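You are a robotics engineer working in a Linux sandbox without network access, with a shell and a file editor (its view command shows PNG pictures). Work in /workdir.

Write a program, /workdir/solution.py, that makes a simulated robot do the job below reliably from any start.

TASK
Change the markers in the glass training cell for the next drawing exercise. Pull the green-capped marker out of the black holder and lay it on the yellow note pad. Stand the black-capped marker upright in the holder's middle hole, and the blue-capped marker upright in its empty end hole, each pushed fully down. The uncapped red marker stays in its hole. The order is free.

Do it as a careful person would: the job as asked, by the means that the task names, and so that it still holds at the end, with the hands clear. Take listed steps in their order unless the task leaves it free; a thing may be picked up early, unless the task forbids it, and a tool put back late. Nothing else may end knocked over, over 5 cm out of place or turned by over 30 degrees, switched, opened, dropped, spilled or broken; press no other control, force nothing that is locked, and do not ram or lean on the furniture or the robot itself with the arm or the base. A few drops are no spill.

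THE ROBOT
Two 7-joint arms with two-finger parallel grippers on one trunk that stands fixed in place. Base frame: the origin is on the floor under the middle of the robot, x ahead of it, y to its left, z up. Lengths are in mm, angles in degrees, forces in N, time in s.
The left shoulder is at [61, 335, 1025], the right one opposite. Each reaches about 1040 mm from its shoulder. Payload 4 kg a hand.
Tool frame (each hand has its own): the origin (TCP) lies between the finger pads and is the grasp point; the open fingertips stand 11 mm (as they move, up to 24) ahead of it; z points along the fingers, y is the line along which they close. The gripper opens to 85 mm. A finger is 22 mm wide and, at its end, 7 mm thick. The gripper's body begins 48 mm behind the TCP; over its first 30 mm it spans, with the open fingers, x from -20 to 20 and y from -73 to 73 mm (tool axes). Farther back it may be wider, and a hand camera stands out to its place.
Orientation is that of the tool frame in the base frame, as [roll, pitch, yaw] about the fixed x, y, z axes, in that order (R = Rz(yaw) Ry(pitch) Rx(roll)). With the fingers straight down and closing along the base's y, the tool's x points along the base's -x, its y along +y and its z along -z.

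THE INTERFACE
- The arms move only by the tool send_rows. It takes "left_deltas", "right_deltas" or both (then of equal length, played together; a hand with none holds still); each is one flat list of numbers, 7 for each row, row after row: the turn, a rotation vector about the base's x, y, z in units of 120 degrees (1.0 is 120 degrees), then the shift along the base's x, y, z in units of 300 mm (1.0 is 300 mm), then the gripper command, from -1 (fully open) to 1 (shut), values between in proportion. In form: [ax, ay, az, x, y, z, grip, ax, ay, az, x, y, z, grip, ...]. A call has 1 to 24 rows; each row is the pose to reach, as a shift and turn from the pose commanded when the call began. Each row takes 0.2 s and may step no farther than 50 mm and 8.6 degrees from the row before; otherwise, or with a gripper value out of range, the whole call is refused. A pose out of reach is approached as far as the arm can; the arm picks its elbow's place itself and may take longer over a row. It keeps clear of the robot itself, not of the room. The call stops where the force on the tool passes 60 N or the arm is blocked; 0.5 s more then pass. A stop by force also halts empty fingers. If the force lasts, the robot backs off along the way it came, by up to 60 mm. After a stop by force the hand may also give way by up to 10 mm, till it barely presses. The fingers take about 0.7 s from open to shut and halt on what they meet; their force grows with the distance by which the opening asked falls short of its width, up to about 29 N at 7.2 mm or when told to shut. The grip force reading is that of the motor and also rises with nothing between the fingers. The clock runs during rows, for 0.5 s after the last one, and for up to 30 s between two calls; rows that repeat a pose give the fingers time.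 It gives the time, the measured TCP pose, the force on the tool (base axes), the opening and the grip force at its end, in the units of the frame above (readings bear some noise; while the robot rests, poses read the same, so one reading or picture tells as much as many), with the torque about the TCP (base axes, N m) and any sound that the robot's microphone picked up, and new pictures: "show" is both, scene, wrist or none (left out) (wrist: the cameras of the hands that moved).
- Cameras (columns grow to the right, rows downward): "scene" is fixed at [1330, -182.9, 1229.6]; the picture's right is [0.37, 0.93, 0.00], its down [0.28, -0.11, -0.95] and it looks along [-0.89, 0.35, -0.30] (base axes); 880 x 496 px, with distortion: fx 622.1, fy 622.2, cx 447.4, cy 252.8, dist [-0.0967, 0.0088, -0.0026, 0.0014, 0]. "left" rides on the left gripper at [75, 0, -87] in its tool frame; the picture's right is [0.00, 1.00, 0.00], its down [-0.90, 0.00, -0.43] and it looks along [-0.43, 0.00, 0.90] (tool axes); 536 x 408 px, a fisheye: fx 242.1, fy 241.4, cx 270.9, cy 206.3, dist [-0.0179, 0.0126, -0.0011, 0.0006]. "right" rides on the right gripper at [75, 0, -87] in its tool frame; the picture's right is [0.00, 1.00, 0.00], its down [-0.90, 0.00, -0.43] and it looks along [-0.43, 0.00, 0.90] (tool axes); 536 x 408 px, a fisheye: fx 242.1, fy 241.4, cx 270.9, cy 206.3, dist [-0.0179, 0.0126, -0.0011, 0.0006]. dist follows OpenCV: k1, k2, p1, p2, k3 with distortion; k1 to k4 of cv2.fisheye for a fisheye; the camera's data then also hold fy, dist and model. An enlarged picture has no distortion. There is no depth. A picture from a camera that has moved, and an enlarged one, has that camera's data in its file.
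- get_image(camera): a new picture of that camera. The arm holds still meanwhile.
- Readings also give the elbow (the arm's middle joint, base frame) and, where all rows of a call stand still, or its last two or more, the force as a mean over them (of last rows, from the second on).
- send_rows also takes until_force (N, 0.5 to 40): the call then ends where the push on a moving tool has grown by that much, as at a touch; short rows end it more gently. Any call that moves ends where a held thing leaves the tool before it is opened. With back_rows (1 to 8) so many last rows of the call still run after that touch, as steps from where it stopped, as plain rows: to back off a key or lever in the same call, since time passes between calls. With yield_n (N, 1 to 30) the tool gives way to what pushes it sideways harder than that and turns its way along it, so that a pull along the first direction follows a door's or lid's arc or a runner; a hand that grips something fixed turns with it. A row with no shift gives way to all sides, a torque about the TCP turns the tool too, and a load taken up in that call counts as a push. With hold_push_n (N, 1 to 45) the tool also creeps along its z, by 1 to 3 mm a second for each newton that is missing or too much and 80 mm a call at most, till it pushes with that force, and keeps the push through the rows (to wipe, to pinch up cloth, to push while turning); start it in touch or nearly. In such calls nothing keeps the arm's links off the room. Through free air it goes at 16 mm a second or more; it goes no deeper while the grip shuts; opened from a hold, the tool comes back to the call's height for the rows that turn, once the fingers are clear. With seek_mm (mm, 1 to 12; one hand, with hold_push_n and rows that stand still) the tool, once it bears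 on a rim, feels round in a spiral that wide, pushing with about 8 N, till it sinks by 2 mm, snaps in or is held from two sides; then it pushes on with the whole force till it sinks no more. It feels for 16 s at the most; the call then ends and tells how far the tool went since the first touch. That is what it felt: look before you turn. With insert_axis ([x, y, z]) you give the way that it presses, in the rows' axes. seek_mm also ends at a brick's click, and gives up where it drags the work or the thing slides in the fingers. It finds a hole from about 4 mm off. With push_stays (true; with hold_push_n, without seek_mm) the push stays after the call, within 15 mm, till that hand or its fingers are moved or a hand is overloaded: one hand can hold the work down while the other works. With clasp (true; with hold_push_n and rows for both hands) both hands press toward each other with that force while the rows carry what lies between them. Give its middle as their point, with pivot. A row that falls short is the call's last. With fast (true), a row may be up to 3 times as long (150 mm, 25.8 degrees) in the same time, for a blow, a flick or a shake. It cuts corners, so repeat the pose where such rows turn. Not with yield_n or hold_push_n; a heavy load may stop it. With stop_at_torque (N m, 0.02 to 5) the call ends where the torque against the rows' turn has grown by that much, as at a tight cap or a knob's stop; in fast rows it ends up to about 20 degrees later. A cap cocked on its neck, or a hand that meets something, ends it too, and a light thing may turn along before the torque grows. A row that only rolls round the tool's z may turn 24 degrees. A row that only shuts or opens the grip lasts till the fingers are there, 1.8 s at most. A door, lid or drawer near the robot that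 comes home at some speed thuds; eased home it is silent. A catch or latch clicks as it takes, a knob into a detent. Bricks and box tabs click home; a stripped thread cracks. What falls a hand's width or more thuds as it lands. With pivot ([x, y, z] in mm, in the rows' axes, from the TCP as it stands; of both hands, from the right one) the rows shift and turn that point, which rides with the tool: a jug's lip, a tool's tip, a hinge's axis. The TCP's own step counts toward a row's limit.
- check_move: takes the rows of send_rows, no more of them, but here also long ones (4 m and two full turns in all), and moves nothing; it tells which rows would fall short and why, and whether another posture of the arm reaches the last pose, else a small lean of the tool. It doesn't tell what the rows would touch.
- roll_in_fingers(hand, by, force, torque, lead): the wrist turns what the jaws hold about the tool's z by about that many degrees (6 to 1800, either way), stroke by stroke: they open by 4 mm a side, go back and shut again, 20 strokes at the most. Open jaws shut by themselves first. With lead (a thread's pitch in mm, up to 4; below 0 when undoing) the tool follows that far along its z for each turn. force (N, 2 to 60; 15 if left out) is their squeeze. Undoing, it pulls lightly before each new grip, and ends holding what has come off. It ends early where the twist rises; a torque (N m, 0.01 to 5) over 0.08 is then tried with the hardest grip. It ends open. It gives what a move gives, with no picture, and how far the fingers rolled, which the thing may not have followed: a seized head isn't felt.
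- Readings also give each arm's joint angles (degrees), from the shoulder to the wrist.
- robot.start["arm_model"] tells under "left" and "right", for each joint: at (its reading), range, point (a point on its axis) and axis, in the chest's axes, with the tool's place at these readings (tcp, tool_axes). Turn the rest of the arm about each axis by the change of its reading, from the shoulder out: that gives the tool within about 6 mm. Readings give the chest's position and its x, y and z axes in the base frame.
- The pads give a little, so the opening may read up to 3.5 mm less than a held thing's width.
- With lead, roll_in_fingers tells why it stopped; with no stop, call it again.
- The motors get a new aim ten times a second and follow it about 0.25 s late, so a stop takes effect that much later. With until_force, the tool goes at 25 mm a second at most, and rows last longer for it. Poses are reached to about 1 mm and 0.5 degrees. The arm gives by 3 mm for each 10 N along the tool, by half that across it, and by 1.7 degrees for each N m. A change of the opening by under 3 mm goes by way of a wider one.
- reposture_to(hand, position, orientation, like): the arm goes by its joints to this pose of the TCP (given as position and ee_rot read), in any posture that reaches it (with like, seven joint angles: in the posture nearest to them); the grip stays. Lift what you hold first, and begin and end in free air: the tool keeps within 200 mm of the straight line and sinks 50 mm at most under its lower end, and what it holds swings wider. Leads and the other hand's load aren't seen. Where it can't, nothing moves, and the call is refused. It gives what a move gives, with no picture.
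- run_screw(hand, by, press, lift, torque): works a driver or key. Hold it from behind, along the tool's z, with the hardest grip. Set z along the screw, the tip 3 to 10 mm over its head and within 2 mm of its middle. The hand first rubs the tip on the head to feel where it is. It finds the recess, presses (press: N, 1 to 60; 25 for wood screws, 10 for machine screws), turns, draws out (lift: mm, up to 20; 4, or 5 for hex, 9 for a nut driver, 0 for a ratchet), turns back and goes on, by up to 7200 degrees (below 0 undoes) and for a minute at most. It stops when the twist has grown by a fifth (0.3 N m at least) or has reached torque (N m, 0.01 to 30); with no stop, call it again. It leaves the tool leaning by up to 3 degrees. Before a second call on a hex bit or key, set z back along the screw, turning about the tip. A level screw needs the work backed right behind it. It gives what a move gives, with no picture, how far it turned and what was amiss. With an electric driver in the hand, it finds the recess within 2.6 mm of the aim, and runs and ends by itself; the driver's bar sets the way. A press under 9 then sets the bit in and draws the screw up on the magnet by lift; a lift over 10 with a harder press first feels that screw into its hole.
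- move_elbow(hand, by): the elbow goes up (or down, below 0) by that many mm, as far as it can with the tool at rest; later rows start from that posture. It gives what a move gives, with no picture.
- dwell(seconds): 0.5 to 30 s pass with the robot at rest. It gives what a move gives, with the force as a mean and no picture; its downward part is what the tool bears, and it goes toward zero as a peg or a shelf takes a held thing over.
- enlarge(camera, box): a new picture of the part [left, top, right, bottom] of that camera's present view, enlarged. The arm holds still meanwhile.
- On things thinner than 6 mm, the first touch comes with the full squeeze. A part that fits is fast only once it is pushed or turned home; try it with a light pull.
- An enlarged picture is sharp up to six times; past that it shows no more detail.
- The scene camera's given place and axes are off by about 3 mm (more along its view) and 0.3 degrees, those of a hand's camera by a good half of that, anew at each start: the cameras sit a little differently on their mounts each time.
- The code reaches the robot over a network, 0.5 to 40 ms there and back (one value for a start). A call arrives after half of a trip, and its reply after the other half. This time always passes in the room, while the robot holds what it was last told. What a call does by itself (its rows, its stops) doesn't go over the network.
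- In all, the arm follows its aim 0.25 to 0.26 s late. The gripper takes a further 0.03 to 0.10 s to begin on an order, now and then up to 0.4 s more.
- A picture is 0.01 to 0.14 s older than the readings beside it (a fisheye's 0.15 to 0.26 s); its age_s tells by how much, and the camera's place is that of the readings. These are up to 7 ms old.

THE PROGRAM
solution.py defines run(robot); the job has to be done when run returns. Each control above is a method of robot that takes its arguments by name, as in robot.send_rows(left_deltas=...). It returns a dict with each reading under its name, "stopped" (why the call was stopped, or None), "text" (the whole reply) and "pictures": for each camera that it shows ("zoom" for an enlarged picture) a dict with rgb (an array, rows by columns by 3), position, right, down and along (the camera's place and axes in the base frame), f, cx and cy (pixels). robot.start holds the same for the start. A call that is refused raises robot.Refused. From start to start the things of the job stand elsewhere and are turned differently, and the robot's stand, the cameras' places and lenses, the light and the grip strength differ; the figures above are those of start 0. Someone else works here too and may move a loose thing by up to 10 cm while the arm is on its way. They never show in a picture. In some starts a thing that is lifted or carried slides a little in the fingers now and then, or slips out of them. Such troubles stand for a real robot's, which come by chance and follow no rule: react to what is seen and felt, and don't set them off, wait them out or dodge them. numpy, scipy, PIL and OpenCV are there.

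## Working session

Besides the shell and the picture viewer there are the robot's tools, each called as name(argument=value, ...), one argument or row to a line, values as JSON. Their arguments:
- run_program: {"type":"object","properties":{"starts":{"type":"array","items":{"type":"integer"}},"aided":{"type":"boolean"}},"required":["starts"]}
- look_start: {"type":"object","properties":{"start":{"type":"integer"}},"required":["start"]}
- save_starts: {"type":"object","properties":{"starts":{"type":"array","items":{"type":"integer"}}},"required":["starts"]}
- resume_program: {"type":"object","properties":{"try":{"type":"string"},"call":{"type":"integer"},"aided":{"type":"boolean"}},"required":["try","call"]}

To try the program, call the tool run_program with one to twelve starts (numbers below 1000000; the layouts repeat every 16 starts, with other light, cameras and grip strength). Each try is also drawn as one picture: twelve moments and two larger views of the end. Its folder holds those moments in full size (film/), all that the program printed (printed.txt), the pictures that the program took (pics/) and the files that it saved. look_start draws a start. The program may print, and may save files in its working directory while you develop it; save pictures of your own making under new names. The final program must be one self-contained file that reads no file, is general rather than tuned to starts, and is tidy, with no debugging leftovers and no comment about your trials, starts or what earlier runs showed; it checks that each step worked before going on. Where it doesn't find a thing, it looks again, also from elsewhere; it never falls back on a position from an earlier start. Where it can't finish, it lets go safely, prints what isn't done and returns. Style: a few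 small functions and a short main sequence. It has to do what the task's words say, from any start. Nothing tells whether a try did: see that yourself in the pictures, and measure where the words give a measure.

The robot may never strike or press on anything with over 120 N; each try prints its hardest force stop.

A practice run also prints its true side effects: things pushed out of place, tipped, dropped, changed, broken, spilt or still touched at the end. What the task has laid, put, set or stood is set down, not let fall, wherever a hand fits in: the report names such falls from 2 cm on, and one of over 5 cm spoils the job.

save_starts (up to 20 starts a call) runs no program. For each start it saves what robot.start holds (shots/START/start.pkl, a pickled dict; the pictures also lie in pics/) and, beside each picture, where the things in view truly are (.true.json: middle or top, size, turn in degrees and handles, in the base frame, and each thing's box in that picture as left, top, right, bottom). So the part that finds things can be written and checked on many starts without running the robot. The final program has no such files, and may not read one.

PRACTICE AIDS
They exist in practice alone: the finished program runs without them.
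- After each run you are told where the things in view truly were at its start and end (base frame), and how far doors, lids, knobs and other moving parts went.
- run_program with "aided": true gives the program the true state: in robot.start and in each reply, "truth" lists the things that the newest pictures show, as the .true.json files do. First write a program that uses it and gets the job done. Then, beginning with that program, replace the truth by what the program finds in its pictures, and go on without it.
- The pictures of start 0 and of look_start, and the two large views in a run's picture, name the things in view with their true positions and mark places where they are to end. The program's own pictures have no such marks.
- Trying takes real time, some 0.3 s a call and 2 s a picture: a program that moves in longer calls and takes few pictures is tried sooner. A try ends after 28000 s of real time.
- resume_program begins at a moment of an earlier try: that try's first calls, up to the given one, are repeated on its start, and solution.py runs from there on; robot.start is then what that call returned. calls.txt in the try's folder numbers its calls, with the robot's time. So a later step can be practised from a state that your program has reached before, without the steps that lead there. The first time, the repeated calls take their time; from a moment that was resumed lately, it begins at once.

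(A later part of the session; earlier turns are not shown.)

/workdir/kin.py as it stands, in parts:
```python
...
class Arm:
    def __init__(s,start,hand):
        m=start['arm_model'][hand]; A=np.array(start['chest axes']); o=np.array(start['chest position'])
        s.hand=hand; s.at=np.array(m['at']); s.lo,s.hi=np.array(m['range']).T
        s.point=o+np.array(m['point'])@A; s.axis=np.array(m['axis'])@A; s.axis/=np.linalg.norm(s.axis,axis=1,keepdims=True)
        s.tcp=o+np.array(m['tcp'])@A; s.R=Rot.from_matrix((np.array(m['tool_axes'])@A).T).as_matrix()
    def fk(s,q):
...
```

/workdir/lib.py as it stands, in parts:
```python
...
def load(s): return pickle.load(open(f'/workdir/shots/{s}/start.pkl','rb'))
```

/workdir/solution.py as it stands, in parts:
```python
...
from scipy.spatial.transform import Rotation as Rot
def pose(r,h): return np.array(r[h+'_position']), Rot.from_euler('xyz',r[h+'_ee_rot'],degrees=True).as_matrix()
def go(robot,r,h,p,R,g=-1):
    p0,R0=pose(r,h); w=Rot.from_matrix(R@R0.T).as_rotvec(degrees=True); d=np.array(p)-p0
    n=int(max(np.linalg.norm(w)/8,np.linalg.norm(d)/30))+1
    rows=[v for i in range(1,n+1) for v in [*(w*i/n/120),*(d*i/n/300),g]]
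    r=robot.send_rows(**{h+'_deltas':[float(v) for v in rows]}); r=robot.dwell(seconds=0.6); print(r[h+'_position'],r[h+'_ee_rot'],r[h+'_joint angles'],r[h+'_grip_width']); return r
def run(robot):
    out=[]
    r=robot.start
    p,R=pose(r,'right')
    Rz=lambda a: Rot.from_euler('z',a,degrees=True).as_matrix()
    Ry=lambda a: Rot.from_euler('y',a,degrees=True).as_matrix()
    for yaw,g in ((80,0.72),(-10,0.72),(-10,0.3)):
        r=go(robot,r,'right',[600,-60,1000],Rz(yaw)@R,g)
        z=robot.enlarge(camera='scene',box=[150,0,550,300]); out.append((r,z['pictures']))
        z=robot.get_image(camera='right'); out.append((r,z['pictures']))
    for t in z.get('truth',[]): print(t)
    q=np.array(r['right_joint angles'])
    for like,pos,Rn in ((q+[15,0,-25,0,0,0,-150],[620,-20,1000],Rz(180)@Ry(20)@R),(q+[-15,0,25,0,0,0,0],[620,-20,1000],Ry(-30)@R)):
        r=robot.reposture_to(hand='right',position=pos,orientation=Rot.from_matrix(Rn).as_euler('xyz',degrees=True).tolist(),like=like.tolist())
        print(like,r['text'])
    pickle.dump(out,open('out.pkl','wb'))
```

```bash
cd /workdir; cat > motion.py <<'E'
import cv2
import numpy as np
from scipy.spatial.transform import Rotation as Rot

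FLOOR = 845.0                       # height of the cell's floor
HOLDER = np.array([132.0, 60.0, 62.0])
HOLE_X = {"end": -50.0, "middle": -11.5, "red": 27.0}
HOLE_DEPTH = 30.0
LENGTH, RADIUS = 142.0, 6.0
GRIP_AT = 72.0
AJAR, SHUT = 0.25, 1.0
# Balls [x, y, z, radius] that cover a hand, in its tool frame.
HAND = np.array([[0, 19, 8, 12], [0, -19, 8, 12], [0, 30, -25, 17], [0, -30, -25, 17], [0, 48, -60, 22],
                 [0, -48, -60, 22], [0, 0, -72, 30], [0, 0, -115, 42], [-44, 0, -100, 26], [83, 0, -98, 25],
                 [62, 25, -150, 30], [62, -25, -150, 30], [0, 0, -165, 42], [0, 0, -210, 42],
                 [0, 0, -260, 48], [0, 0, -310, 58]], float)
rng = np.random.default_rng(1)
inv = np.linalg.inv


class Trouble(Exception):
    """A step did not work."""


def frame(x=0, y=0, z=0, yaw=0, pitch=0, roll=0):
    """A 4 x 4 pose, or a stack of them where the arguments are arrays."""
    v = np.stack(np.broadcast_arrays(x, y, z, roll, pitch, yaw), -1).astype(float)
    T = np.tile(np.eye(4), v.shape[:-1] + (1, 1))
    T[..., :3, :3] = Rot.from_euler("xyz", v[..., 3:].reshape(-1, 3), True).as_matrix().reshape(T[..., :3, :3].shape)
    T[..., :3, 3] = v[..., :3]
    return T


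def carry(T, points):
    """Points given in the frame (or frames) T, in the base frame."""
    return np.asarray(points, float) @ np.swapaxes(T[..., :3, :3], -1, -2) + T[..., None, :3, 3]


class Arm:
    """Kinematics of one arm, for many postures at once."""

    def __init__(self, start, side):
        model, chest = start["arm_model"][side], np.array(start["chest axes"])
        self.side, self.at = side, np.array(model["at"])
        self.low, self.high = np.array(model["range"]).T
        self.point = start["chest position"] + np.array(model["point"]) @ chest
        self.axis = np.array(model["axis"]) @ chest
        self.axis /= np.linalg.norm(self.axis, axis=1, keepdims=True)
        self.tool = frame(*(start["chest position"] + np.array(model["tcp"]) @ chest))
        self.tool[:3, :3] = Rot.from_matrix((np.array(model["tool_axes"]) @ chest).T).as_matrix()

    def forward(self, q):
        """Tool poses, joint places and joint axes."""
        T, points, axes = np.tile(np.eye(4), (len(q), 1, 1)), [], []
        for point, axis, angle in zip(self.point, self.axis, np.radians(q - self.at).T[..., None, None]):
            points.append(T[:, :3, :3] @ point + T[:, :3, 3])
            axes.append(T[:, :3, :3] @ axis)
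            K = np.zeros((4, 4))
            K[:3, :3], K[:3, 3] = np.cross(np.eye(3), axis), np.cross(point, axis)
            T = T @ (np.eye(4) + np.sin(angle) * K + (1 - np.cos(angle)) * (K @ K))
        return T @ self.tool, np.stack(points, 1), np.stack(axes, 1)

    def solve(self, q, goal, turns=1.0, steps=25):
        """Postures near q that reach the goal poses (their places alone with turns=0), and which do."""
        for _ in range(steps):
            T, points, axes = self.forward(q)
            J = np.concatenate([np.cross(axes, T[:, None, :3, 3] - points) / 300, axes * turns], 2)
            miss = np.c_[(goal - T)[:, :3, 3] / 300, np.cross(T[:, :3, :3], goal[..., :3, :3], axis=-2).sum(-1) * turns / 2]
            step = (J @ np.linalg.solve(J.swapaxes(1, 2) @ J + 1e-3 * np.eye(6), miss[..., None]))[..., 0]
            step /= np.maximum(1, 2 * np.abs(step).max(1, keepdims=True))
            q = np.clip(q + np.degrees(step), self.low + 8, self.high - 8)
        return q, (np.abs(goal - T)[:, :3] * [50 * turns, 50 * turns, 50 * turns, 1]).max((1, 2)) < 1

    def balls(self, q, held=None):
        """Middles and radii of balls that cover the arm, its hand and a marker in it."""
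        T, points, _ = self.forward(q)
        along = np.linspace(0, 1, 7)[1:-1, None]
        parts = [carry(T, HAND[:, :3]), points[:, 3:4]]
        parts += [points[:, a:a + 1] * (1 - along) + points[:, a + 2:a + 3] * along for a in (1, 3)]
        radii = [HAND[:, 3], [65] * 6, [58] * 5]
        if held is not None:
            parts.append(carry(T @ held, [[x, 0, 0] for x in (5, 35, 105, 137)]))
            radii.append([10] * 4)
        return np.concatenate(parts, 1), np.concatenate(radii)


def box_gaps(boxes, middles):
    """Distance of each point from the nearest of the boxes (frame, low corner, high corner)."""
    gaps = np.full(middles.shape[:-1], np.inf)
    for T, low, high in boxes:
        local = (middles - T[:3, 3]) @ T[:3, :3]
        out = np.maximum(low - local, local - high)
        gaps = np.minimum(gaps, np.linalg.norm(np.maximum(out, 0), axis=-1) + np.minimum(out.max(-1), 0))
    return gaps


def cell_boxes(cell):
    """The cell's floor, side walls, roof, open door and stocked rear part, and the robot's own stand."""
    return [(cell, (-22, -355, -900), (1100, 355, 0)), (cell, (-22, 308, 0), (1100, 355, 800)),
            (cell, (-22, -355, 0), (1100, -308, 800)), (cell, (-22, -355, 690), (1100, 355, 850)),
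            (cell @ frame(-18, 306, 0, -15), (-640, -35, 0), (0, 10, 780)),
            (cell, (328, -310, 0), (1100, 310, 65)),
            (frame(), (-80, -450, 0), (150, 450, 900)), (frame(), (-40, -40, 0), (40, 40, 2000))]


class Rig:
    """The robot with what it knows of its surroundings."""

    def __init__(self, robot, cell):
        self.robot, self.now, self.cell = robot, robot.start, cell
        self.arms = {side: Arm(robot.start, side) for side in ("left", "right")}
        self.side, self.holder, self.held, self.grip = "left", None, None, AJAR

    def read(self, what, side=None):
        return np.array(self.now[f"{side or self.side}_{what}"])

    def pose(self):
        return frame(*self.read("position"), *self.read("ee_rot")[::-1])

    def obstacles(self):
        boxes = cell_boxes(self.cell)
        if self.holder is not None:
            boxes.append((self.holder, HOLDER * (-0.5, -0.5, 0), HOLDER * (0.5, 0.5, 1)))
            boxes += [(self.holder @ frame(HOLE_X[hole]), (-7, -7, 0), (7, 7, 175)) for hole in self.taken]
        return boxes

    def risk(self, q, held=None):
        """How close each posture comes to anything; over 1000 where it would touch."""
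        other = "left" if self.side == "right" else "right"
        middles, radii = self.arms[self.side].balls(q, held)
        others, widths = self.arms[other].balls(self.read("joint angles", other)[None])
        apart = (np.linalg.norm(middles[:, :, None] - others[0], axis=-1) - widths).min(-1) - 10
        gaps = np.minimum(box_gaps(self.obstacles(), middles), apart) - radii
        return (np.maximum(30 - gaps, 0) ** 2).sum(1) / 100 + 1000 * (gaps.min(1) < 0)

    def postures(self, ways, tries=24):
        """For each way (poses joined by straight moves): its cost and the best posture at its first pose."""
        arm, ways = self.arms[self.side], np.repeat(np.array(ways), tries, 0)
        now = self.read("joint angles")
        q = rng.uniform((-90, 0, -80, 30, -120, -60, -160), (90, 70, 80, 120, 120, 100, 160), (len(ways), 7))
        q[::tries] = now
        first, good = q, _ = arm.solve(q, ways[:, 0])
        cost = np.abs(first - now) @ (3, 3, 3, 3, 2, 2, 1) / 100 + 1000 * ~good
        for k in range(ways.shape[1]):
            before, (q, good) = q, arm.solve(q, ways[:, k], steps=6)
            strain = np.maximum(25 - np.minimum(q - arm.low, arm.high - q), 0).sum(1)
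            swing = np.maximum(np.abs(q - before).max(1) - 20, 0)
            cost += self.risk(q) / ways.shape[1] + (strain + swing) / 2 + 1000 * ~good
        best = cost.reshape(-1, tries).argmin(1) + np.arange(0, len(ways), tries)
        return cost[best], first[best]

    def route(self, goal, tries=60):
        """Postures on a clear way to the goal posture, along which the tool keeps near the straight line."""
        arm, now = self.arms[self.side], self.read("joint angles")
        ends = arm.forward(np.array([now, goal]))[0]
        legs = int(max(np.abs(goal - now).max() / 35, np.linalg.norm((ends[1] - ends[0])[:3, 3]) / 120)) + 2
        share = np.linspace(0, 1, legs + 1)[:, None]
        bulge = np.sin(np.pi * share) * np.linspace(0, 1, tries)[:, None, None]
        q = now + share * (goal - now) + bulge * rng.normal(0, 30, (tries, 1, 7))
        aside = bulge * rng.normal(0, 90, (tries, 1, 3))
        line = ends[0, :3, 3] + share * (ends[1] - ends[0])[:3, 3] + aside
        q = arm.solve(q.reshape(-1, 7), frame(*line.reshape(-1, 3).T), turns=0, steps=6)[0].reshape(q.shape)
        q[:, 0], q[:, -1] = now, goal
        fine = q[:, :-1, None] + np.linspace(0.2, 1, 5)[:, None] * np.diff(q, axis=1)[:, :, None]
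        risk = self.risk(fine.reshape(-1, 7), self.held).reshape(tries, -1)
        cost = risk.max(1) + risk.mean(1) + np.abs(np.diff(q, axis=1)).sum((1, 2)) / 50 + np.abs(aside).max((1, 2)) / 15
        return cost.min(), q[cost.argmin(), 1:]

    def travel(self, ways):
        """Go by the joints to the first pose of the best of the ways; returns that way."""
        costs, postures = self.postures(ways, max(24, 200 // len(ways)))
        for k in np.argsort(costs)[:6]:
            cost, route = self.route(postures[k])
            if cost + costs[k] < 1000:
                break
        else:
            raise Trouble("no clear way for the arm")
        poses = self.arms[self.side].forward(route)[0]
        poses[-1] = ways[k][0]
        log('travel', self.side, k, round(costs[k], 1), round(cost, 1), len(route))
        for q, T in zip(route, poses):
            self.now = self.robot.reposture_to(
                hand=self.side, position=T[:3, 3].tolist(), like=q.tolist(),
                orientation=Rot.from_matrix(T[:3, :3]).as_euler("xyz", True).tolist())
            log('   leg', self.now['clock'], q.round(), 'off', np.abs(self.read('joint angles') - q).max().round(1), self.read('position'), self.read('grip_width'), self.now['stopped'])
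            if self.now["stopped"]:
                raise Trouble(f"the arm was stopped: {self.now['stopped']}")
        return ways[k]

    def move(self, goal, step=15.0, **options):
        """Move straight to the pose in rows of about that many mm; returns why it was stopped, if it was."""
        here = self.pose()
        shift = (goal - here)[:3, 3]
        turn = Rot.from_matrix(goal[:3, :3] @ here[:3, :3].T).as_rotvec(True)
        count = min(24, int(max(np.linalg.norm(shift) / step, np.linalg.norm(turn) / 4)) + 1)
        rows = [[*(turn * s / 120), *(shift * s / 300), self.grip] for s in np.arange(1, count + 1) / count]
        self.now = self.robot.send_rows(**{self.side + "_deltas": np.ravel(rows).tolist()}, **options)
        log('move', self.now['clock'], goal[:3, 3].round(1), self.read('position'), 'F', self.read('contact_force'), 'w', self.read('grip_width'), self.now['stopped'])
        return self.now["stopped"]

    def fingers(self, grip):
        self.grip = grip
        self.now = self.robot.send_rows(**{self.side + "_deltas": [0, 0, 0, 0, 0, 0, grip] * 4})
        log('fingers', grip, self.read('position'), 'F', self.read('contact_force'), 'w', self.read('grip_width'), self.read('grasp_force'), self.now['stopped'])
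        return float(self.read("grip_width"))

    def look(self):
        self.robot.dwell(seconds=0.5)
        self.now = self.robot.get_image(camera=self.side)
        return self.now["pictures"][self.side]


def grip_on(lean):
    """The tool's pose in a marker's frame, leaning toward the cap, with the fingertips just clear of a table."""
    a = np.radians(lean)
    return frame(GRIP_AT, 0, 24 * np.cos(a) + 11 * abs(np.sin(a)) + 1.5 - RADIUS, 0, lean, 180)


def log(*a):
    print(*a)
E
cat > aided_main.py <<'E'


import pickle
KNOWN = {}
SHOTS = []


def note(reply):
    caps = [t for t in reply.get('truth', []) if t['name'] == 'marker cap']
    for t in reply.get('truth', []):
        KNOWN[t['name']] = t


def snap(rig, tag, zoom=None):
    pic = rig.look()
    note(rig.now)
    SHOTS.append(dict(tag=tag, pic=pic, tool=rig.pose(), truth=rig.now.get('truth'), held=rig.held, width=rig.read('grip_width')))
    if zoom:
        SHOTS[-1]['zoom'] = rig.robot.enlarge(camera=rig.side, box=zoom)['pictures']['zoom']
    pickle.dump(SHOTS, open('shots.pkl', 'wb'))
    log(tag, [(t['name'], t['centre'], t['yaw'], t['tilt']) for t in rig.now['truth'] if 'marker' in t['name'] and 'centre' in t])


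def true_marker(rig, colour):
    t = KNOWN[colour + ' marker']
    caps = np.array([c['centre'] for c in rig.now['truth'] if c['name'] == 'marker cap'])
    d = caps - t['centre']
    d = d[np.argmin(abs(np.linalg.norm(d, axis=1) - 56))]
    return frame(*t['centre'][:2], FLOOR + RADIUS, np.degrees(np.arctan2(d[1], d[0]))) @ frame(-66)


def up(T, mm):
    return frame(z=mm) @ T


def standing(rig, hole):
    return [rig.holder @ frame(HOLE_X[hole], 0, HOLDER[2] - HOLE_DEPTH, yaw, -90) for yaw in range(20, 70, 10)]


def pick(rig, colour, lean):
    T = true_marker(rig, colour) @ grip_on(lean)
    rig.travel([[up(T, 90), T]])
    snap(rig, 'hover ' + colour)
    T = true_marker(rig, colour) @ grip_on(lean)
    rig.move(up(T, 8))
    rig.move(up(T, -6), 1, until_force=2)
    rig.move(T, 3)
    rig.fingers(SHUT)
    rig.held = inv(grip_on(lean))
    rig.move(up(T, 90))
    snap(rig, 'lifted ' + colour)


def lay(rig, places):
    way = rig.travel([[up(P @ inv(rig.held), 80), P @ inv(rig.held)] for P in places])
    snap(rig, 'over')
    rig.move(up(way[1], 12))
    rig.move(up(way[1], -8), 1, until_force=2)
    rig.fingers(AJAR)
    rig.held = None
    rig.move(way[0])
    snap(rig, 'laid')


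def insert(rig, hole):
    ways = [[up(P @ frame(0, 0, 70) @ inv(rig.held), 50), up(P @ inv(rig.held), 45), P @ inv(rig.held)] for P in standing(rig, hole)]
    way = rig.travel(ways)
    snap(rig, 'before ' + hole, [171, 60, 371, 350])
    rig.move(way[1])
    rig.move(up(way[2], 36))
    snap(rig, 'above ' + hole, [221, 230, 321, 350])
    rig.move(up(way[2], 20), 1, until_force=4)
    rig.move(up(way[2], -6), 1.2, until_force=10)
    snap(rig, 'in ' + hole)
    rig.fingers(AJAR)
    rig.held = None
    rig.move(up(way[2], 20) @ frame(z=-70))
    rig.taken.add(hole)
    snap(rig, 'stood ' + hole)


def run(robot):
    note(robot.start)
    h = KNOWN['black marker holder third hole']
    yaw = (h['yaw'] - 1) % 360 - 180
    cell = frame(*KNOWN['cell door']['pivot'][:2], FLOOR, yaw) @ frame(18, -306.5)
    rig = Rig(robot, cell)
    rig.holder = frame(*h['top'][:2], FLOOR, yaw + 0.6) @ frame(50, 0.3)
    rig.taken = {'end', 'red'}
    work = 'left' if yaw > -20 else 'right'
    rig.side = 'right' if work == 'left' else 'left'
    s = 1 if rig.side == 'left' else -1
    rig.travel([[frame(220, s * y, 1150, a, 0, 180)] for y in (350, 420, 480) for a in (150, 180, 210)])
    rig.side = work
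    rig.fingers(AJAR)
    rig.travel([[cell @ frame(60, 60, 250, 0, -15, 180)]])
    snap(rig, 'survey')
    lean = 25
    rig.taken = {'red'}
    way = rig.travel([[up(P @ frame(0, 0, 75) @ grip_on(lean), 20), P @ grip_on(lean), up(P @ grip_on(lean), 50)] for P in standing(rig, 'end')])
    snap(rig, 'green')
    rig.move(way[1], 8)
    rig.fingers(SHUT)
    rig.held = inv(grip_on(lean))
    for k in range(1, 5):
        rig.move(up(way[1], 2 * k), 1)
    rig.move(way[2], 4)
    snap(rig, 'pulled')
    p = KNOWN['note pad']
    lay(rig, [frame(*p['centre'][:2], p['centre'][2] + 3 + RADIUS, a) @ frame(-71) for a in range(0, 360, 30)])
    rig.travel([[cell @ frame(60, 60, 250, 0, -15, 180)]])
    snap(rig, 'survey')
    pick(rig, 'black', 25)
    insert(rig, 'middle')
    rig.travel([[cell @ frame(60, 60, 250, 0, -15, 180)]])
    snap(rig, 'survey')
    pick(rig, 'blue', -15)
    lay(rig, [cell @ frame(130, 110, RADIUS, a) @ frame(-71) for a in (-90, -100)])
    pick(rig, 'blue', 25)
    insert(rig, 'end')
    rig.travel([[cell @ frame(60, 60, 250, 0, -15, 180)]])
    snap(rig, 'survey')
E
cat motion.py aided_main.py > solution.py; python3 -c "import solution"
```

```text
(no output)
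```

run_program(
  starts=[0],
  aided=true,
)

```text
start 0: the program crashed; ended at 25 s after 15 calls; force stops 0; side effects: none; picture: runs/004_start0/film.png
truly, at the start (base frame, mm): green marker middle [739.0, 281.0, 943.0], turned 180.0 degrees; note pad middle [695.0, -80.0, 850.0], turned 108.0 degrees; black marker middle [672.0, 255.0, 851.0], turned 159.0 degrees; black marker holder second hole top [778.0, 281.0, 877.0], turned -179.0 degrees; blue marker middle [766.0, 122.0, 851.0], turned -90.0 degrees; black marker holder third hole top [739.0, 281.0, 877.0], turned -179.0 degrees; cell door middle [251.0, 401.0, 1227.0], turned to 105.0 degrees (shut 0.0, open 110.0); marker cap middle [739.0, 281.0, 999.0], turned 180.0 degrees; marker cap middle [655.0, 202.0, 852.0], turned 159.0 degrees
truly, at the end (base frame, mm): green marker middle [739.0, 281.0, 943.0], turned 180.0 degrees; note pad middle [695.0, -80.0, 850.0], turned 108.0 degrees; black marker middle [672.0, 255.0, 851.0], turned 159.0 degrees; black marker holder second hole top [778.0, 281.0, 877.0], turned -179.0 degrees; blue marker middle [766.0, 122.0, 851.0], turned -90.0 degrees; black marker holder third hole top [739.0, 281.0, 877.0], turned -179.0 degrees; marker cap middle [739.0, 281.0, 999.0], turned 180.0 degrees; marker cap middle [655.0, 202.0, 852.0], turned 159.0 degrees; marker cap middle [822.0, 124.0, 852.0], turned -90.0 degrees; red marker middle [816.0, 282.0, 943.0], turned 180.0 degrees; black marker holder middle [789.0, 282.0, 876.0], turned -179.0 degrees; marker cap middle [752.0, 326.0, 852.0], turned 89.0 degrees; practice block middle [958.0, 198.0, 876.0], turned 167.0 degrees; peg middle [961.0, -65.0, 863.0], turned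 180.0 degrees
truly, parts that move: cell door turns from 0 (shut) to 110 (open) degrees: 105 at the start, 105 to 105 on the way, 105 at the end
travel right 0 7.0 2.9 5
   leg 1.8 [ 26.  17.  -9.  67.   4. 101. 143.] off 1.2 [ 408.4 -119.6 1156.2] 85.2 None
   leg 3.0 [ 25.   8.  -5.  78.   3. 100. 144.] off 1.7 [ 361.4 -178.2 1154.6] 85.2 None
   leg 4.2 [ 22.  -1.  -0.  88.   2.  99. 144.] off 3.9 [ 313.8 -234.7 1152.7] 85.2 None
   leg 5.4 [ 19. -11.   5.  97.   2.  99. 145.] off 0.3 [ 266.6 -292.8 1151.2] 85.2 None
   leg 6.8 [ 16. -22.  12. 104.   5.  98. 146.] off 0.3 [ 219.7 -350.7 1149.9] 85.2 None
fingers 0.25 [ 366.3  277.5 1191.4] F [-0.2 -0.5  0.4] w 32.1 0.0 None
travel left 0 4.7 17.2 7
   leg 11.6 [ 18.   1.  -3.  77.   1.  99. 138.] off 0.4 [ 372.   214.1 1204.1] 32.1 None
   leg 13.9 [ 22.   3.  -8.  73.   2.  96. 106.] off 1.0 [ 384.2  158.1 1210.4] 32.1 None
   leg 16.1 [ 26.   7. -10.  70.   4.  93.  76.] off 2.2 [ 407.3  114.4 1208.5] 32.1 None
   leg 18.3 [27. 12. -9. 67.  5. 90. 48.] off 3.9 [ 444.9   88.  1195. ] 32.1 None
   leg 20.3 [28. 18. -6. 63.  6. 87. 22.] off 2.6 [ 496.8   77.4 1169.5] 32.1 None
   leg 22.3 [28. 26. -2. 58.  6. 84. -2.] off 1.7 [ 560.7   79.3 1135.6] 32.1 None
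   leg 24.2 [ 27.  33.   3.  53.   5.  80. -26.] off 0.9 [ 630.1   88.5 1094.7] 32.1 None
Traceback (most recent call last):
  File "solution.py", line 317, in run
    snap(rig, 'survey')
    ~~~~^^^^^^^^^^^^^^^
  File "solution.py", line 237, in snap
    SHOTS.append(dict(tag=tag, pic=pic, tool=rig.pose(), truth=rig.now.get('truth'), held=rig.held, width=rig.read('grip_width')))
                                             ~~~~~~~~^^
  File "solution.py", line 118, in pose
    return frame(*self.read("position"), *self.read("ee_rot")[::-1])
                  ~~~~~~~~~^^^^^^^^^^^^
  File "solution.py", line 115, in read
    return np.array(self.now[f"{side or self.side}_{what}"])
                    ~~~~~~~~^^^^^^^^^^^^^^^^^^^^^^^^^^^^^^^
KeyError: 'left_position'
```

```bash
cd /workdir; python3 - <<'E'
s=open('motion.py').read()
s=s.replace('''        self.robot.dwell(seconds=0.5)
        self.now = self.robot.get_image(camera=self.side)
        return self.now["pictures"][self.side]''','''        self.now = self.robot.dwell(seconds=0.5)
        self.last = self.robot.get_image(camera=self.side)
        return self.last["pictures"][self.side]''')
open('motion.py','w').write(s)
s=open('aided_main.py').read()
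s=s.replace("note(rig.now)","note(rig.last)").replace("rig.now.get('truth')","rig.last.get('truth')").replace("rig.now['truth']","rig.last['truth']")
open('aided_main.py','w').write(s)
E
cat motion.py aided_main.py > solution.py
```

```text
(no output)
```

run_program(
  starts=[0],
  aided=true,
)

```text
start 0: the program crashed; ended at 178 s after 118 calls; force stops 0; side effects: none; picture: runs/005_start0/film.png
truly, at the start (base frame, mm): green marker middle [739.0, 281.0, 943.0], turned 180.0 degrees; note pad middle [695.0, -80.0, 850.0], turned 108.0 degrees; black marker middle [672.0, 255.0, 851.0], turned 159.0 degrees; black marker holder second hole top [778.0, 281.0, 877.0], turned -179.0 degrees; blue marker middle [766.0, 122.0, 851.0], turned -90.0 degrees; black marker holder third hole top [739.0, 281.0, 877.0], turned -179.0 degrees; cell door middle [251.0, 401.0, 1227.0], turned to 105.0 degrees (shut 0.0, open 110.0); marker cap middle [739.0, 281.0, 999.0], turned 180.0 degrees; marker cap middle [655.0, 202.0, 852.0], turned 159.0 degrees
truly, at the end (base frame, mm): green marker middle [697.0, -84.0, 859.0], turned -150.0 degrees; note pad middle [695.0, -80.0, 850.0], turned 108.0 degrees; black marker middle [777.0, 282.0, 943.0], turned -111.0 degrees; black marker holder second hole top [778.0, 281.0, 877.0], turned -179.0 degrees; blue marker middle [702.0, 143.0, 851.0], turned 177.0 degrees; black marker holder third hole top [739.0, 281.0, 877.0], turned -179.0 degrees; marker cap middle [702.0, 86.0, 852.0], turned 178.0 degrees; marker cap middle [777.0, 282.0, 999.0], turned -111.0 degrees; black marker holder middle [789.0, 282.0, 876.0], turned -179.0 degrees; red marker middle [816.0, 282.0, 943.0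], turned 180.0 degrees; marker cap middle [670.0, -35.0, 860.0], turned -150.0 degrees; marker cap middle [752.0, 326.0, 852.0], turned 90.0 degrees; practice block middle [958.0, 198.0, 876.0], turned 167.0 degrees; peg middle [961.0, -65.0, 863.0], turned 180.0 degrees; toy car wheel middle [1029.0, 281.0, 852.0], turned to 0.0 degrees (shut 0.0, open 360.0); peg middle [1021.0, -57.0, 863.0], turned 180.0 degrees
truly, parts that move: cell door turns from 0 (shut) to 110 (open) degrees: 105 at the start, 105 to 105 on the way, 105 at the end; toy car wheel turns from 0 (shut) to 360 (open) degrees: 0 at the start, 0 to 0 on the way, 0 at the end; toy car wheel turns from 0 (shut) to 360 (open) degrees: 0 at the start, 0 to 0 on the way, 0 at the end; toy car wheel turns from 0 (shut) to 360 (open) degrees: 0 at the start, 0 to 0 on the way, 0 at the end; toy car wheel turns from 0 (shut) to 360 (open) degrees: 0 at the start, 0 to 0 on the way, 0 at the end
marker', [816.0, 282.0, 943.0], 180.0, 0), ('black marker holder', [789.0, 282.0, 876.0], -179.0, 0), ('marker cap', [670.0, -35.0, 860.0], -150.0, 89)]
travel left 0 8.3 4.4 5
   leg 160.5 [20. 56. 12. 34. -9. 78.  3.] off 0.6 [758.3 124.4 961.1] 10.3 None
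   leg 162.3 [ 20.  55.  16.  36. -16.  80.  25.] off 1.4 [743.9 127.9 958.7] 10.3 None
   leg 164.1 [ 20.  55.  21.  38. -24.  83.  47.] off 3.2 [729.6 131.2 956.5] 10.3 None
   leg 166.0 [ 20.  54.  26.  40. -32.  85.  69.] off 3.8 [715.  134.5 954.5] 10.3 None
   leg 167.8 [ 20.  54.  31.  43. -39.  88.  91.] off 0.3 [699.8 137.4 952.7] 10.3 None
over [('green marker', [697.0, -84.0, 859.0], -150.0, 89), ('black marker', [777.0, 282.0, 943.0], -111.0, 0), ('blue marker', [700.0, 143.0, 932.0], 179.0, 89), ('marker cap', [700.0, 87.0, 933.0], 179.0, 89), ('marker cap', [777.0, 282.0, 999.0], -111.0, 0), ('black marker holder', [789.0, 282.0, 876.0], -179.0, 0), ('red marker', [816.0, 282.0, 943.0], 180.0, 0), ('marker cap', [670.0, -35.0, 860.0], -150.0, 89)]
move 170.4 [700.  137.5 884.5] [700.5 138.1 884.6] F [-0.9 -0.3 -0.7] w 10.3 None
move 174.2 [700.  137.5 864.5] [700.  136.7 872.1] F [-0.7  0.1  1.7] w 10.3 stopped in row 16 (left hand): the force on the tool changed by as much as was asked; the commanded pose now lies on the row's line, as far along as the tool got
fingers 0.25 [700.  136.7 872.1] F [ 0.1  0.3 -0.1] w 31.9 0.1 None
move 177.4 [700.  137.5 952.5] [699.5 137.  952.4] F [0.  0.2 0.3] w 31.9 None
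laid [('green marker', [697.0, -84.0, 859.0], -150.0, 89), ('black marker', [777.0, 282.0, 943.0], -111.0, 0), ('blue marker', [702.0, 143.0, 851.0], 177.0, 89), ('marker cap', [702.0, 86.0, 852.0], 178.0, 89), ('marker cap', [777.0, 282.0, 999.0], -111.0, 0), ('black marker holder', [789.0, 282.0, 876.0], -179.0, 0), ('red marker', [816.0, 282.0, 943.0], 180.0, 0), ('marker cap', [670.0, -35.0, 860.0], -150.0, 89)]
Traceback (most recent call last):
  File "solution.py", line 339, in run
    pick(rig, 'blue', 25)
    ~~~~^^^^^^^^^^^^^^^^^
  File "solution.py", line 262, in pick
    rig.travel([[up(T, 90), T]])
    ~~~~~~~~~~^^^^^^^^^^^^^^^^^^
  File "solution.py", line 177, in travel
    raise Trouble("no clear way for the arm")
<run_path>.Trouble: no clear way for the arm
```

```bash
cd /workdir; grep -v "   leg" runs/005_start0/printed.txt | cut -c1-330
```

```text
travel right 0 7.0 2.9 5
fingers 0.25 [ 366.3  277.6 1191.4] F [-0.2 -0.5  0.4] w 32.1 0.0 None
travel left 0 4.7 17.2 7
survey [('green marker', [739.0, 281.0, 943.0], 180.0, 0), ('black marker', [672.0, 255.0, 851.0], 159.0, 89), ('blue marker', [766.0, 122.0, 851.0], -90.0, 89), ('marker cap', [739.0, 281.0, 999.0], 180.0, 0), ('marker cap', [655.0, 202.0, 852.0], 159.0, 89), ('marker cap', [822.0, 124.0, 852.0], -90.0, 89), ('red marker', [816
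travel left 4 4.0 4.4 4
green [('green marker', [739.0, 281.0, 943.0], 180.0, 0), ('black marker', [672.0, 255.0, 851.0], 159.0, 89), ('blue marker', [766.0, 122.0, 851.0], -90.0, 89), ('marker cap', [739.0, 281.0, 999.0], 180.0, 0), ('marker cap', [655.0, 202.0, 852.0], 159.0, 89), ('red marker', [816.0, 282.0, 943.0], 180.0, 0), ('black marker holder
move 36.7 [728.2 262.2 949. ] [727.  263.1 948. ] F [ 1.  -0.7 -0.9] w 32.1 None
fingers 1.0 [727.  263.1 948. ] F [ 0.7 -0.3  0.4] w 10.4 28.4 None
move 39.7 [728.2 262.2 951. ] [729.  262.  951.8] F [ 0.2 -0.7  0. ] w 10.4 None
move 40.7 [728.2 262.2 953. ] [728.  262.4 953.1] F [ 0.8 -0.5 -0.5] w 10.4 None
move 41.6 [728.2 262.2 955. ] [729.  262.1 954.4] F [-0.5  0.   0.1] w 10.4 None
move 42.7 [728.2 262.2 957. ] [727.9 261.9 957.3] F [-0.2  0.1  0.1] w 10.4 None
move 45.4 [728.2 262.2 999. ] [727.7 262.5 999.9] F [-0.5 -0.5  0. ] w 10.4 None
pulled [('green marker', [738.0, 281.0, 994.0], 171.0, 0), ('black marker', [672.0, 255.0, 851.0], 159.0, 89), ('blue marker', [766.0, 122.0, 851.0], -90.0, 89), ('marker cap', [738.0, 281.0, 1050.0], 171.0, 0), ('red marker', [816.0, 282.0, 943.0], 180.0, 0), ('black marker holder', [789.0, 282.0, 876.0], -179.0, 0), ('marker c
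travel left 4 6.1 8.4 5
over [('green marker', [697.0, -83.0, 940.0], -150.0, 90), ('black marker', [672.0, 255.0, 851.0], 159.0, 89), ('blue marker', [766.0, 122.0, 851.0], -90.0, 89), ('marker cap', [669.0, -35.0, 940.0], -150.0, 90), ('marker cap', [822.0, 124.0, 852.0], -90.0, 89), ('marker cap', [655.0, 202.0, 852.0], 159.0, 89), ('red marker', [8
move 58.6 [694.5 -79.1 892.9] [694.7 -79.2 891.9] F [ 0.3  0.1 -0.8] w 10.4 None
move 62.4 [694.5 -79.1 872.9] [694.6 -79.4 879.9] F [0.1 0.  1.4] w 10.4 stopped in row 16 (left hand): the force on the tool changed by as much as was asked; the commanded pose now lies on the row's line, as far along as the tool got
fingers 0.25 [694.7 -79.3 879.9] F [ 0.3 -1.   0.2] w 31.9 0.1 None
move 65.7 [694.5 -79.1 960.9] [695.1 -79.1 960.6] F [-0.4  0.2 -0.7] w 31.9 None
laid [('green marker', [697.0, -84.0, 859.0], -150.0, 89), ('black marker', [672.0, 255.0, 851.0], 159.0, 89), ('blue marker', [766.0, 122.0, 851.0], -90.0, 89), ('marker cap', [670.0, -35.0, 860.0], -150.0, 89), ('marker cap', [822.0, 124.0, 852.0], -90.0, 89), ('marker cap', [655.0, 202.0, 852.0], 159.0, 89), ('red marker', [8
travel left 0 2.8 3.7 5
survey [('green marker', [697.0, -84.0, 859.0], -150.0, 89), ('black marker', [672.0, 255.0, 851.0], 159.0, 89), ('blue marker', [766.0, 122.0, 851.0], -90.0, 89), ('marker cap', [670.0, -35.0, 860.0], -150.0, 89), ('marker cap', [655.0, 202.0, 852.0], 159.0, 89), ('marker cap', [822.0, 124.0, 852.0], -90.0, 89), ('red marker', 
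travel left 0 7.6 3.1 5
hover black [('green marker', [697.0, -84.0, 859.0], -150.0, 89), ('black marker', [672.0, 255.0, 851.0], 159.0, 89), ('blue marker', [766.0, 122.0, 851.0], -90.0, 89), ('marker cap', [655.0, 202.0, 852.0], 159.0, 89), ('black marker holder', [789.0, 282.0, 876.0], -179.0, 0), ('red marker', [816.0, 282.0, 943.0], 180.0, 0), ('m
move 89.9 [670.2 249.3 880.9] [669.8 248.4 881.6] F [ 0.3  0.5 -0.2] w 31.9 None
move 93.1 [670.2 249.3 866.9] [670.5 250.2 871. ] F [-0.3 -0.4  0.6] w 31.9 stopped in row 14 (left hand): the force on the tool changed by as much as was asked; the commanded pose now lies on the row's line, as far along as the tool got
move 93.9 [670.2 249.3 872.9] [669.7 249.1 872.9] F [-0.4  0.1  0.2] w 31.9 None
fingers 1.0 [669.7 249.1 872.9] F [ 0.6 -0.2 -0.7] w 10.4 28.8 None
move 97.5 [670.2 249.3 962.9] [669.8 249.  962.7] F [-0.5  0.3 -0.3] w 10.4 None
lifted black [('green marker', [697.0, -84.0, 859.0], -150.0, 89), ('black marker', [672.0, 256.0, 941.0], 162.0, 90), ('blue marker', [766.0, 122.0, 851.0], -90.0, 89), ('marker cap', [655.0, 202.0, 941.0], 162.0, 90), ('black marker holder', [789.0, 282.0, 876.0], -179.0, 0), ('red marker', [816.0, 282.0, 943.0], 180.0, 0), ('
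travel left 3 5.3 10.0 7
before middle [('green marker', [697.0, -84.0, 859.0], -150.0, 89), ('black marker', [733.0, 228.0, 992.0], -112.0, 1), ('blue marker', [766.0, 122.0, 851.0], -90.0, 89), ('marker cap', [733.0, 228.0, 1048.0], -112.0, 1), ('red marker', [816.0, 282.0, 943.0], 180.0, 0), ('black marker holder', [789.0, 282.0, 876.0], -179.0, 0), 
move 117.2 [763.6 264.8 994. ] [762.9 263.2 993.9] F [-0.3  0.1  0.1] w 10.4 None
move 118.0 [763.6 264.8 985. ] [763.5 266.1 985. ] F [ 0.1  0.1 -0.4] w 10.4 None
above middle [('green marker', [697.0, -84.0, 859.0], -150.0, 89), ('black marker', [777.0, 282.0, 977.0], -112.0, 1), ('blue marker', [766.0, 122.0, 851.0], -90.0, 89), ('marker cap', [777.0, 283.0, 1033.0], -112.0, 1), ('red marker', [816.0, 282.0, 943.0], 180.0, 0), ('black marker holder', [789.0, 282.0, 876.0], -179.0, 0), (
move 122.9 [763.6 264.8 969. ] [764.8 265.1 969.9] F [-0.2 -0.8 -0.3] w 10.4 None
move 128.0 [763.6 264.8 943. ] [762.6 265.5 949.8] F [ 0.1 -1.   8.4] w 10.4 None
in middle [('green marker', [697.0, -84.0, 859.0], -150.0, 89), ('black marker', [777.0, 282.0, 943.0], -112.0, 1), ('blue marker', [766.0, 122.0, 851.0], -90.0, 89), ('marker cap', [776.0, 282.0, 999.0], -112.0, 1), ('red marker', [816.0, 282.0, 943.0], 180.0, 0), ('black marker holder', [789.0, 282.0, 876.0], -179.0, 0), ('mar
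fingers 0.25 [762.4 265.5 949.9] F [ 0.3 -0.4  0.7] w 32.6 0.0 None
move 133.2 [723.3 215.8 998.6] [723.3 214.8 992. ] F [-0.6 -0.3 -0.1] w 32.6 None
stood middle [('green marker', [697.0, -84.0, 859.0], -150.0, 89), ('black marker', [777.0, 282.0, 943.0], -111.0, 0), ('blue marker', [766.0, 122.0, 851.0], -90.0, 89), ('marker cap', [777.0, 282.0, 999.0], -111.0, 0), ('red marker', [816.0, 282.0, 943.0], 180.0, 0), ('black marker holder', [789.0, 282.0, 876.0], -179.0, 0), ('
travel left 0 3.8 4.3 4
survey [('green marker', [697.0, -84.0, 859.0], -150.0, 89), ('black marker', [777.0, 282.0, 943.0], -111.0, 0), ('blue marker', [766.0, 122.0, 851.0], -90.0, 89), ('marker cap', [777.0, 282.0, 999.0], -111.0, 0), ('marker cap', [670.0, -35.0, 860.0], -150.0, 89), ('marker cap', [822.0, 124.0, 852.0], -90.0, 89), ('red marker', 
travel left 0 6.7 1.3 3
hover blue [('green marker', [697.0, -84.0, 859.0], -150.0, 89), ('black marker', [777.0, 282.0, 943.0], -111.0, 0), ('blue marker', [766.0, 122.0, 851.0], -90.0, 89), ('marker cap', [822.0, 124.0, 852.0], -90.0, 89), ('marker cap', [777.0, 282.0, 999.0], -111.0, 0), ('red marker', [816.0, 282.0, 943.0], 180.0, 0), ('black marke
move 149.6 [772.  122.2 880.5] [772.8 122.5 880.4] F [0.1 0.7 0. ] w 32.2 None
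move 152.7 [772.  122.2 866.5] [771.9 121.2 870.4] F [ 0.5 -0.1  0.4] w 32.2 stopped in row 13 (left hand): the force on the tool changed by as much as was asked; the commanded pose now lies on the row's line, as far along as the tool got
move 153.5 [772.  122.2 872.5] [771.7 122.6 872.5] F [ 0.2 -0.5 -0.9] w 32.2 None
fingers 1.0 [771.7 122.8 872.3] F [-0.5 -0.1  0.3] w 10.3 28.4 None
move 157.1 [772.  122.2 962.5] [772.6 122.1 961.7] F [0.8 0.4 0.1] w 10.3 None
lifted blue [('green marker', [697.0, -84.0, 859.0], -150.0, 89), ('black marker', [777.0, 282.0, 943.0], -111.0, 0), ('blue marker', [767.0, 122.0, 941.0], -90.0, 89), ('marker cap', [823.0, 124.0, 942.0], -89.0, 89), ('marker cap', [777.0, 282.0, 999.0], -111.0, 0), ('red marker', [816.0, 282.0, 943.0], 180.0, 0), ('black mark
travel left 0 8.3 4.4 5
over [('green marker', [697.0, -84.0, 859.0], -150.0, 89), ('black marker', [777.0, 282.0, 943.0], -111.0, 0), ('blue marker', [700.0, 143.0, 932.0], 179.0, 89), ('marker cap', [700.0, 87.0, 933.0], 179.0, 89), ('marker cap', [777.0, 282.0, 999.0], -111.0, 0), ('black marker holder', [789.0, 282.0, 876.0], -179.0, 0), ('red mark
move 170.4 [700.  137.5 884.5] [700.5 138.1 884.6] F [-0.9 -0.3 -0.7] w 10.3 None
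move 174.2 [700.  137.5 864.5] [700.  136.7 872.1] F [-0.7  0.1  1.7] w 10.3 stopped in row 16 (left hand): the force on the tool changed by as much as was asked; the commanded pose now lies on the row's line, as far along as the tool got
fingers 0.25 [700.  136.7 872.1] F [ 0.1  0.3 -0.1] w 31.9 0.1 None
move 177.4 [700.  137.5 952.5] [699.5 137.  952.4] F [0.  0.2 0.3] w 31.9 None
laid [('green marker', [697.0, -84.0, 859.0], -150.0, 89), ('black marker', [777.0, 282.0, 943.0], -111.0, 0), ('blue marker', [702.0, 143.0, 851.0], 177.0, 89), ('marker cap', [702.0, 86.0, 852.0], 178.0, 89), ('marker cap', [777.0, 282.0, 999.0], -111.0, 0), ('black marker holder', [789.0, 282.0, 876.0], -179.0, 0), ('red mark
Traceback (most recent call last):
  File "solution.py", line 339, in run
    pick(rig, 'blue', 25)
    ~~~~^^^^^^^^^^^^^^^^^
  File "solution.py", line 262, in pick
    rig.travel([[up(T, 90), T]])
    ~~~~~~~~~~^^^^^^^^^^^^^^^^^^
  File "solution.py", line 177, in travel
    raise Trouble("no clear way for the arm")
<run_path>.Trouble: no clear way for the arm
```

```bash
cd /workdir; cat > sheet.py <<'E'
import pickle,sys,numpy as np
from PIL import Image,ImageDraw
S=pickle.load(open(sys.argv[1]+'/shots.pkl','rb'))
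idx=[int(a) for a in sys.argv[2:]] or range(len(S))
ims=[]
for i in idx:
    s=S[i]
    for k in ('pic','zoom'):
        if k in s:
            im=Image.fromarray(s[k]['rgb']); ImageDraw.Draw(im).text((3,3),f"{i} {s['tag']}",fill=(255,0,0)); ims.append(im)
W=Image.new('RGB',(536*3,410*((len(ims)+2)//3)+130))
for i,im in enumerate(ims): W.paste(im,(536*(i%3),410*(i//3)))
W.save('pics/a.png')
print([(i,s['tag']) for i,s in enumerate(S)])
E
python3 sheet.py runs/005_start0 0 1 2 3 4 6 7 13 10 8 9
```

```text
[(0, 'survey'), (1, 'green'), (2, 'pulled'), (3, 'over'), (4, 'laid'), (5, 'survey'), (6, 'hover black'), (7, 'lifted black'), (8, 'before middle'), (9, 'above middle'), (10, 'in middle'), (11, 'stood middle'), (12, 'survey'), (13, 'hover blue'), (14, 'lifted blue'), (15, 'over'), (16, 'laid')]
```

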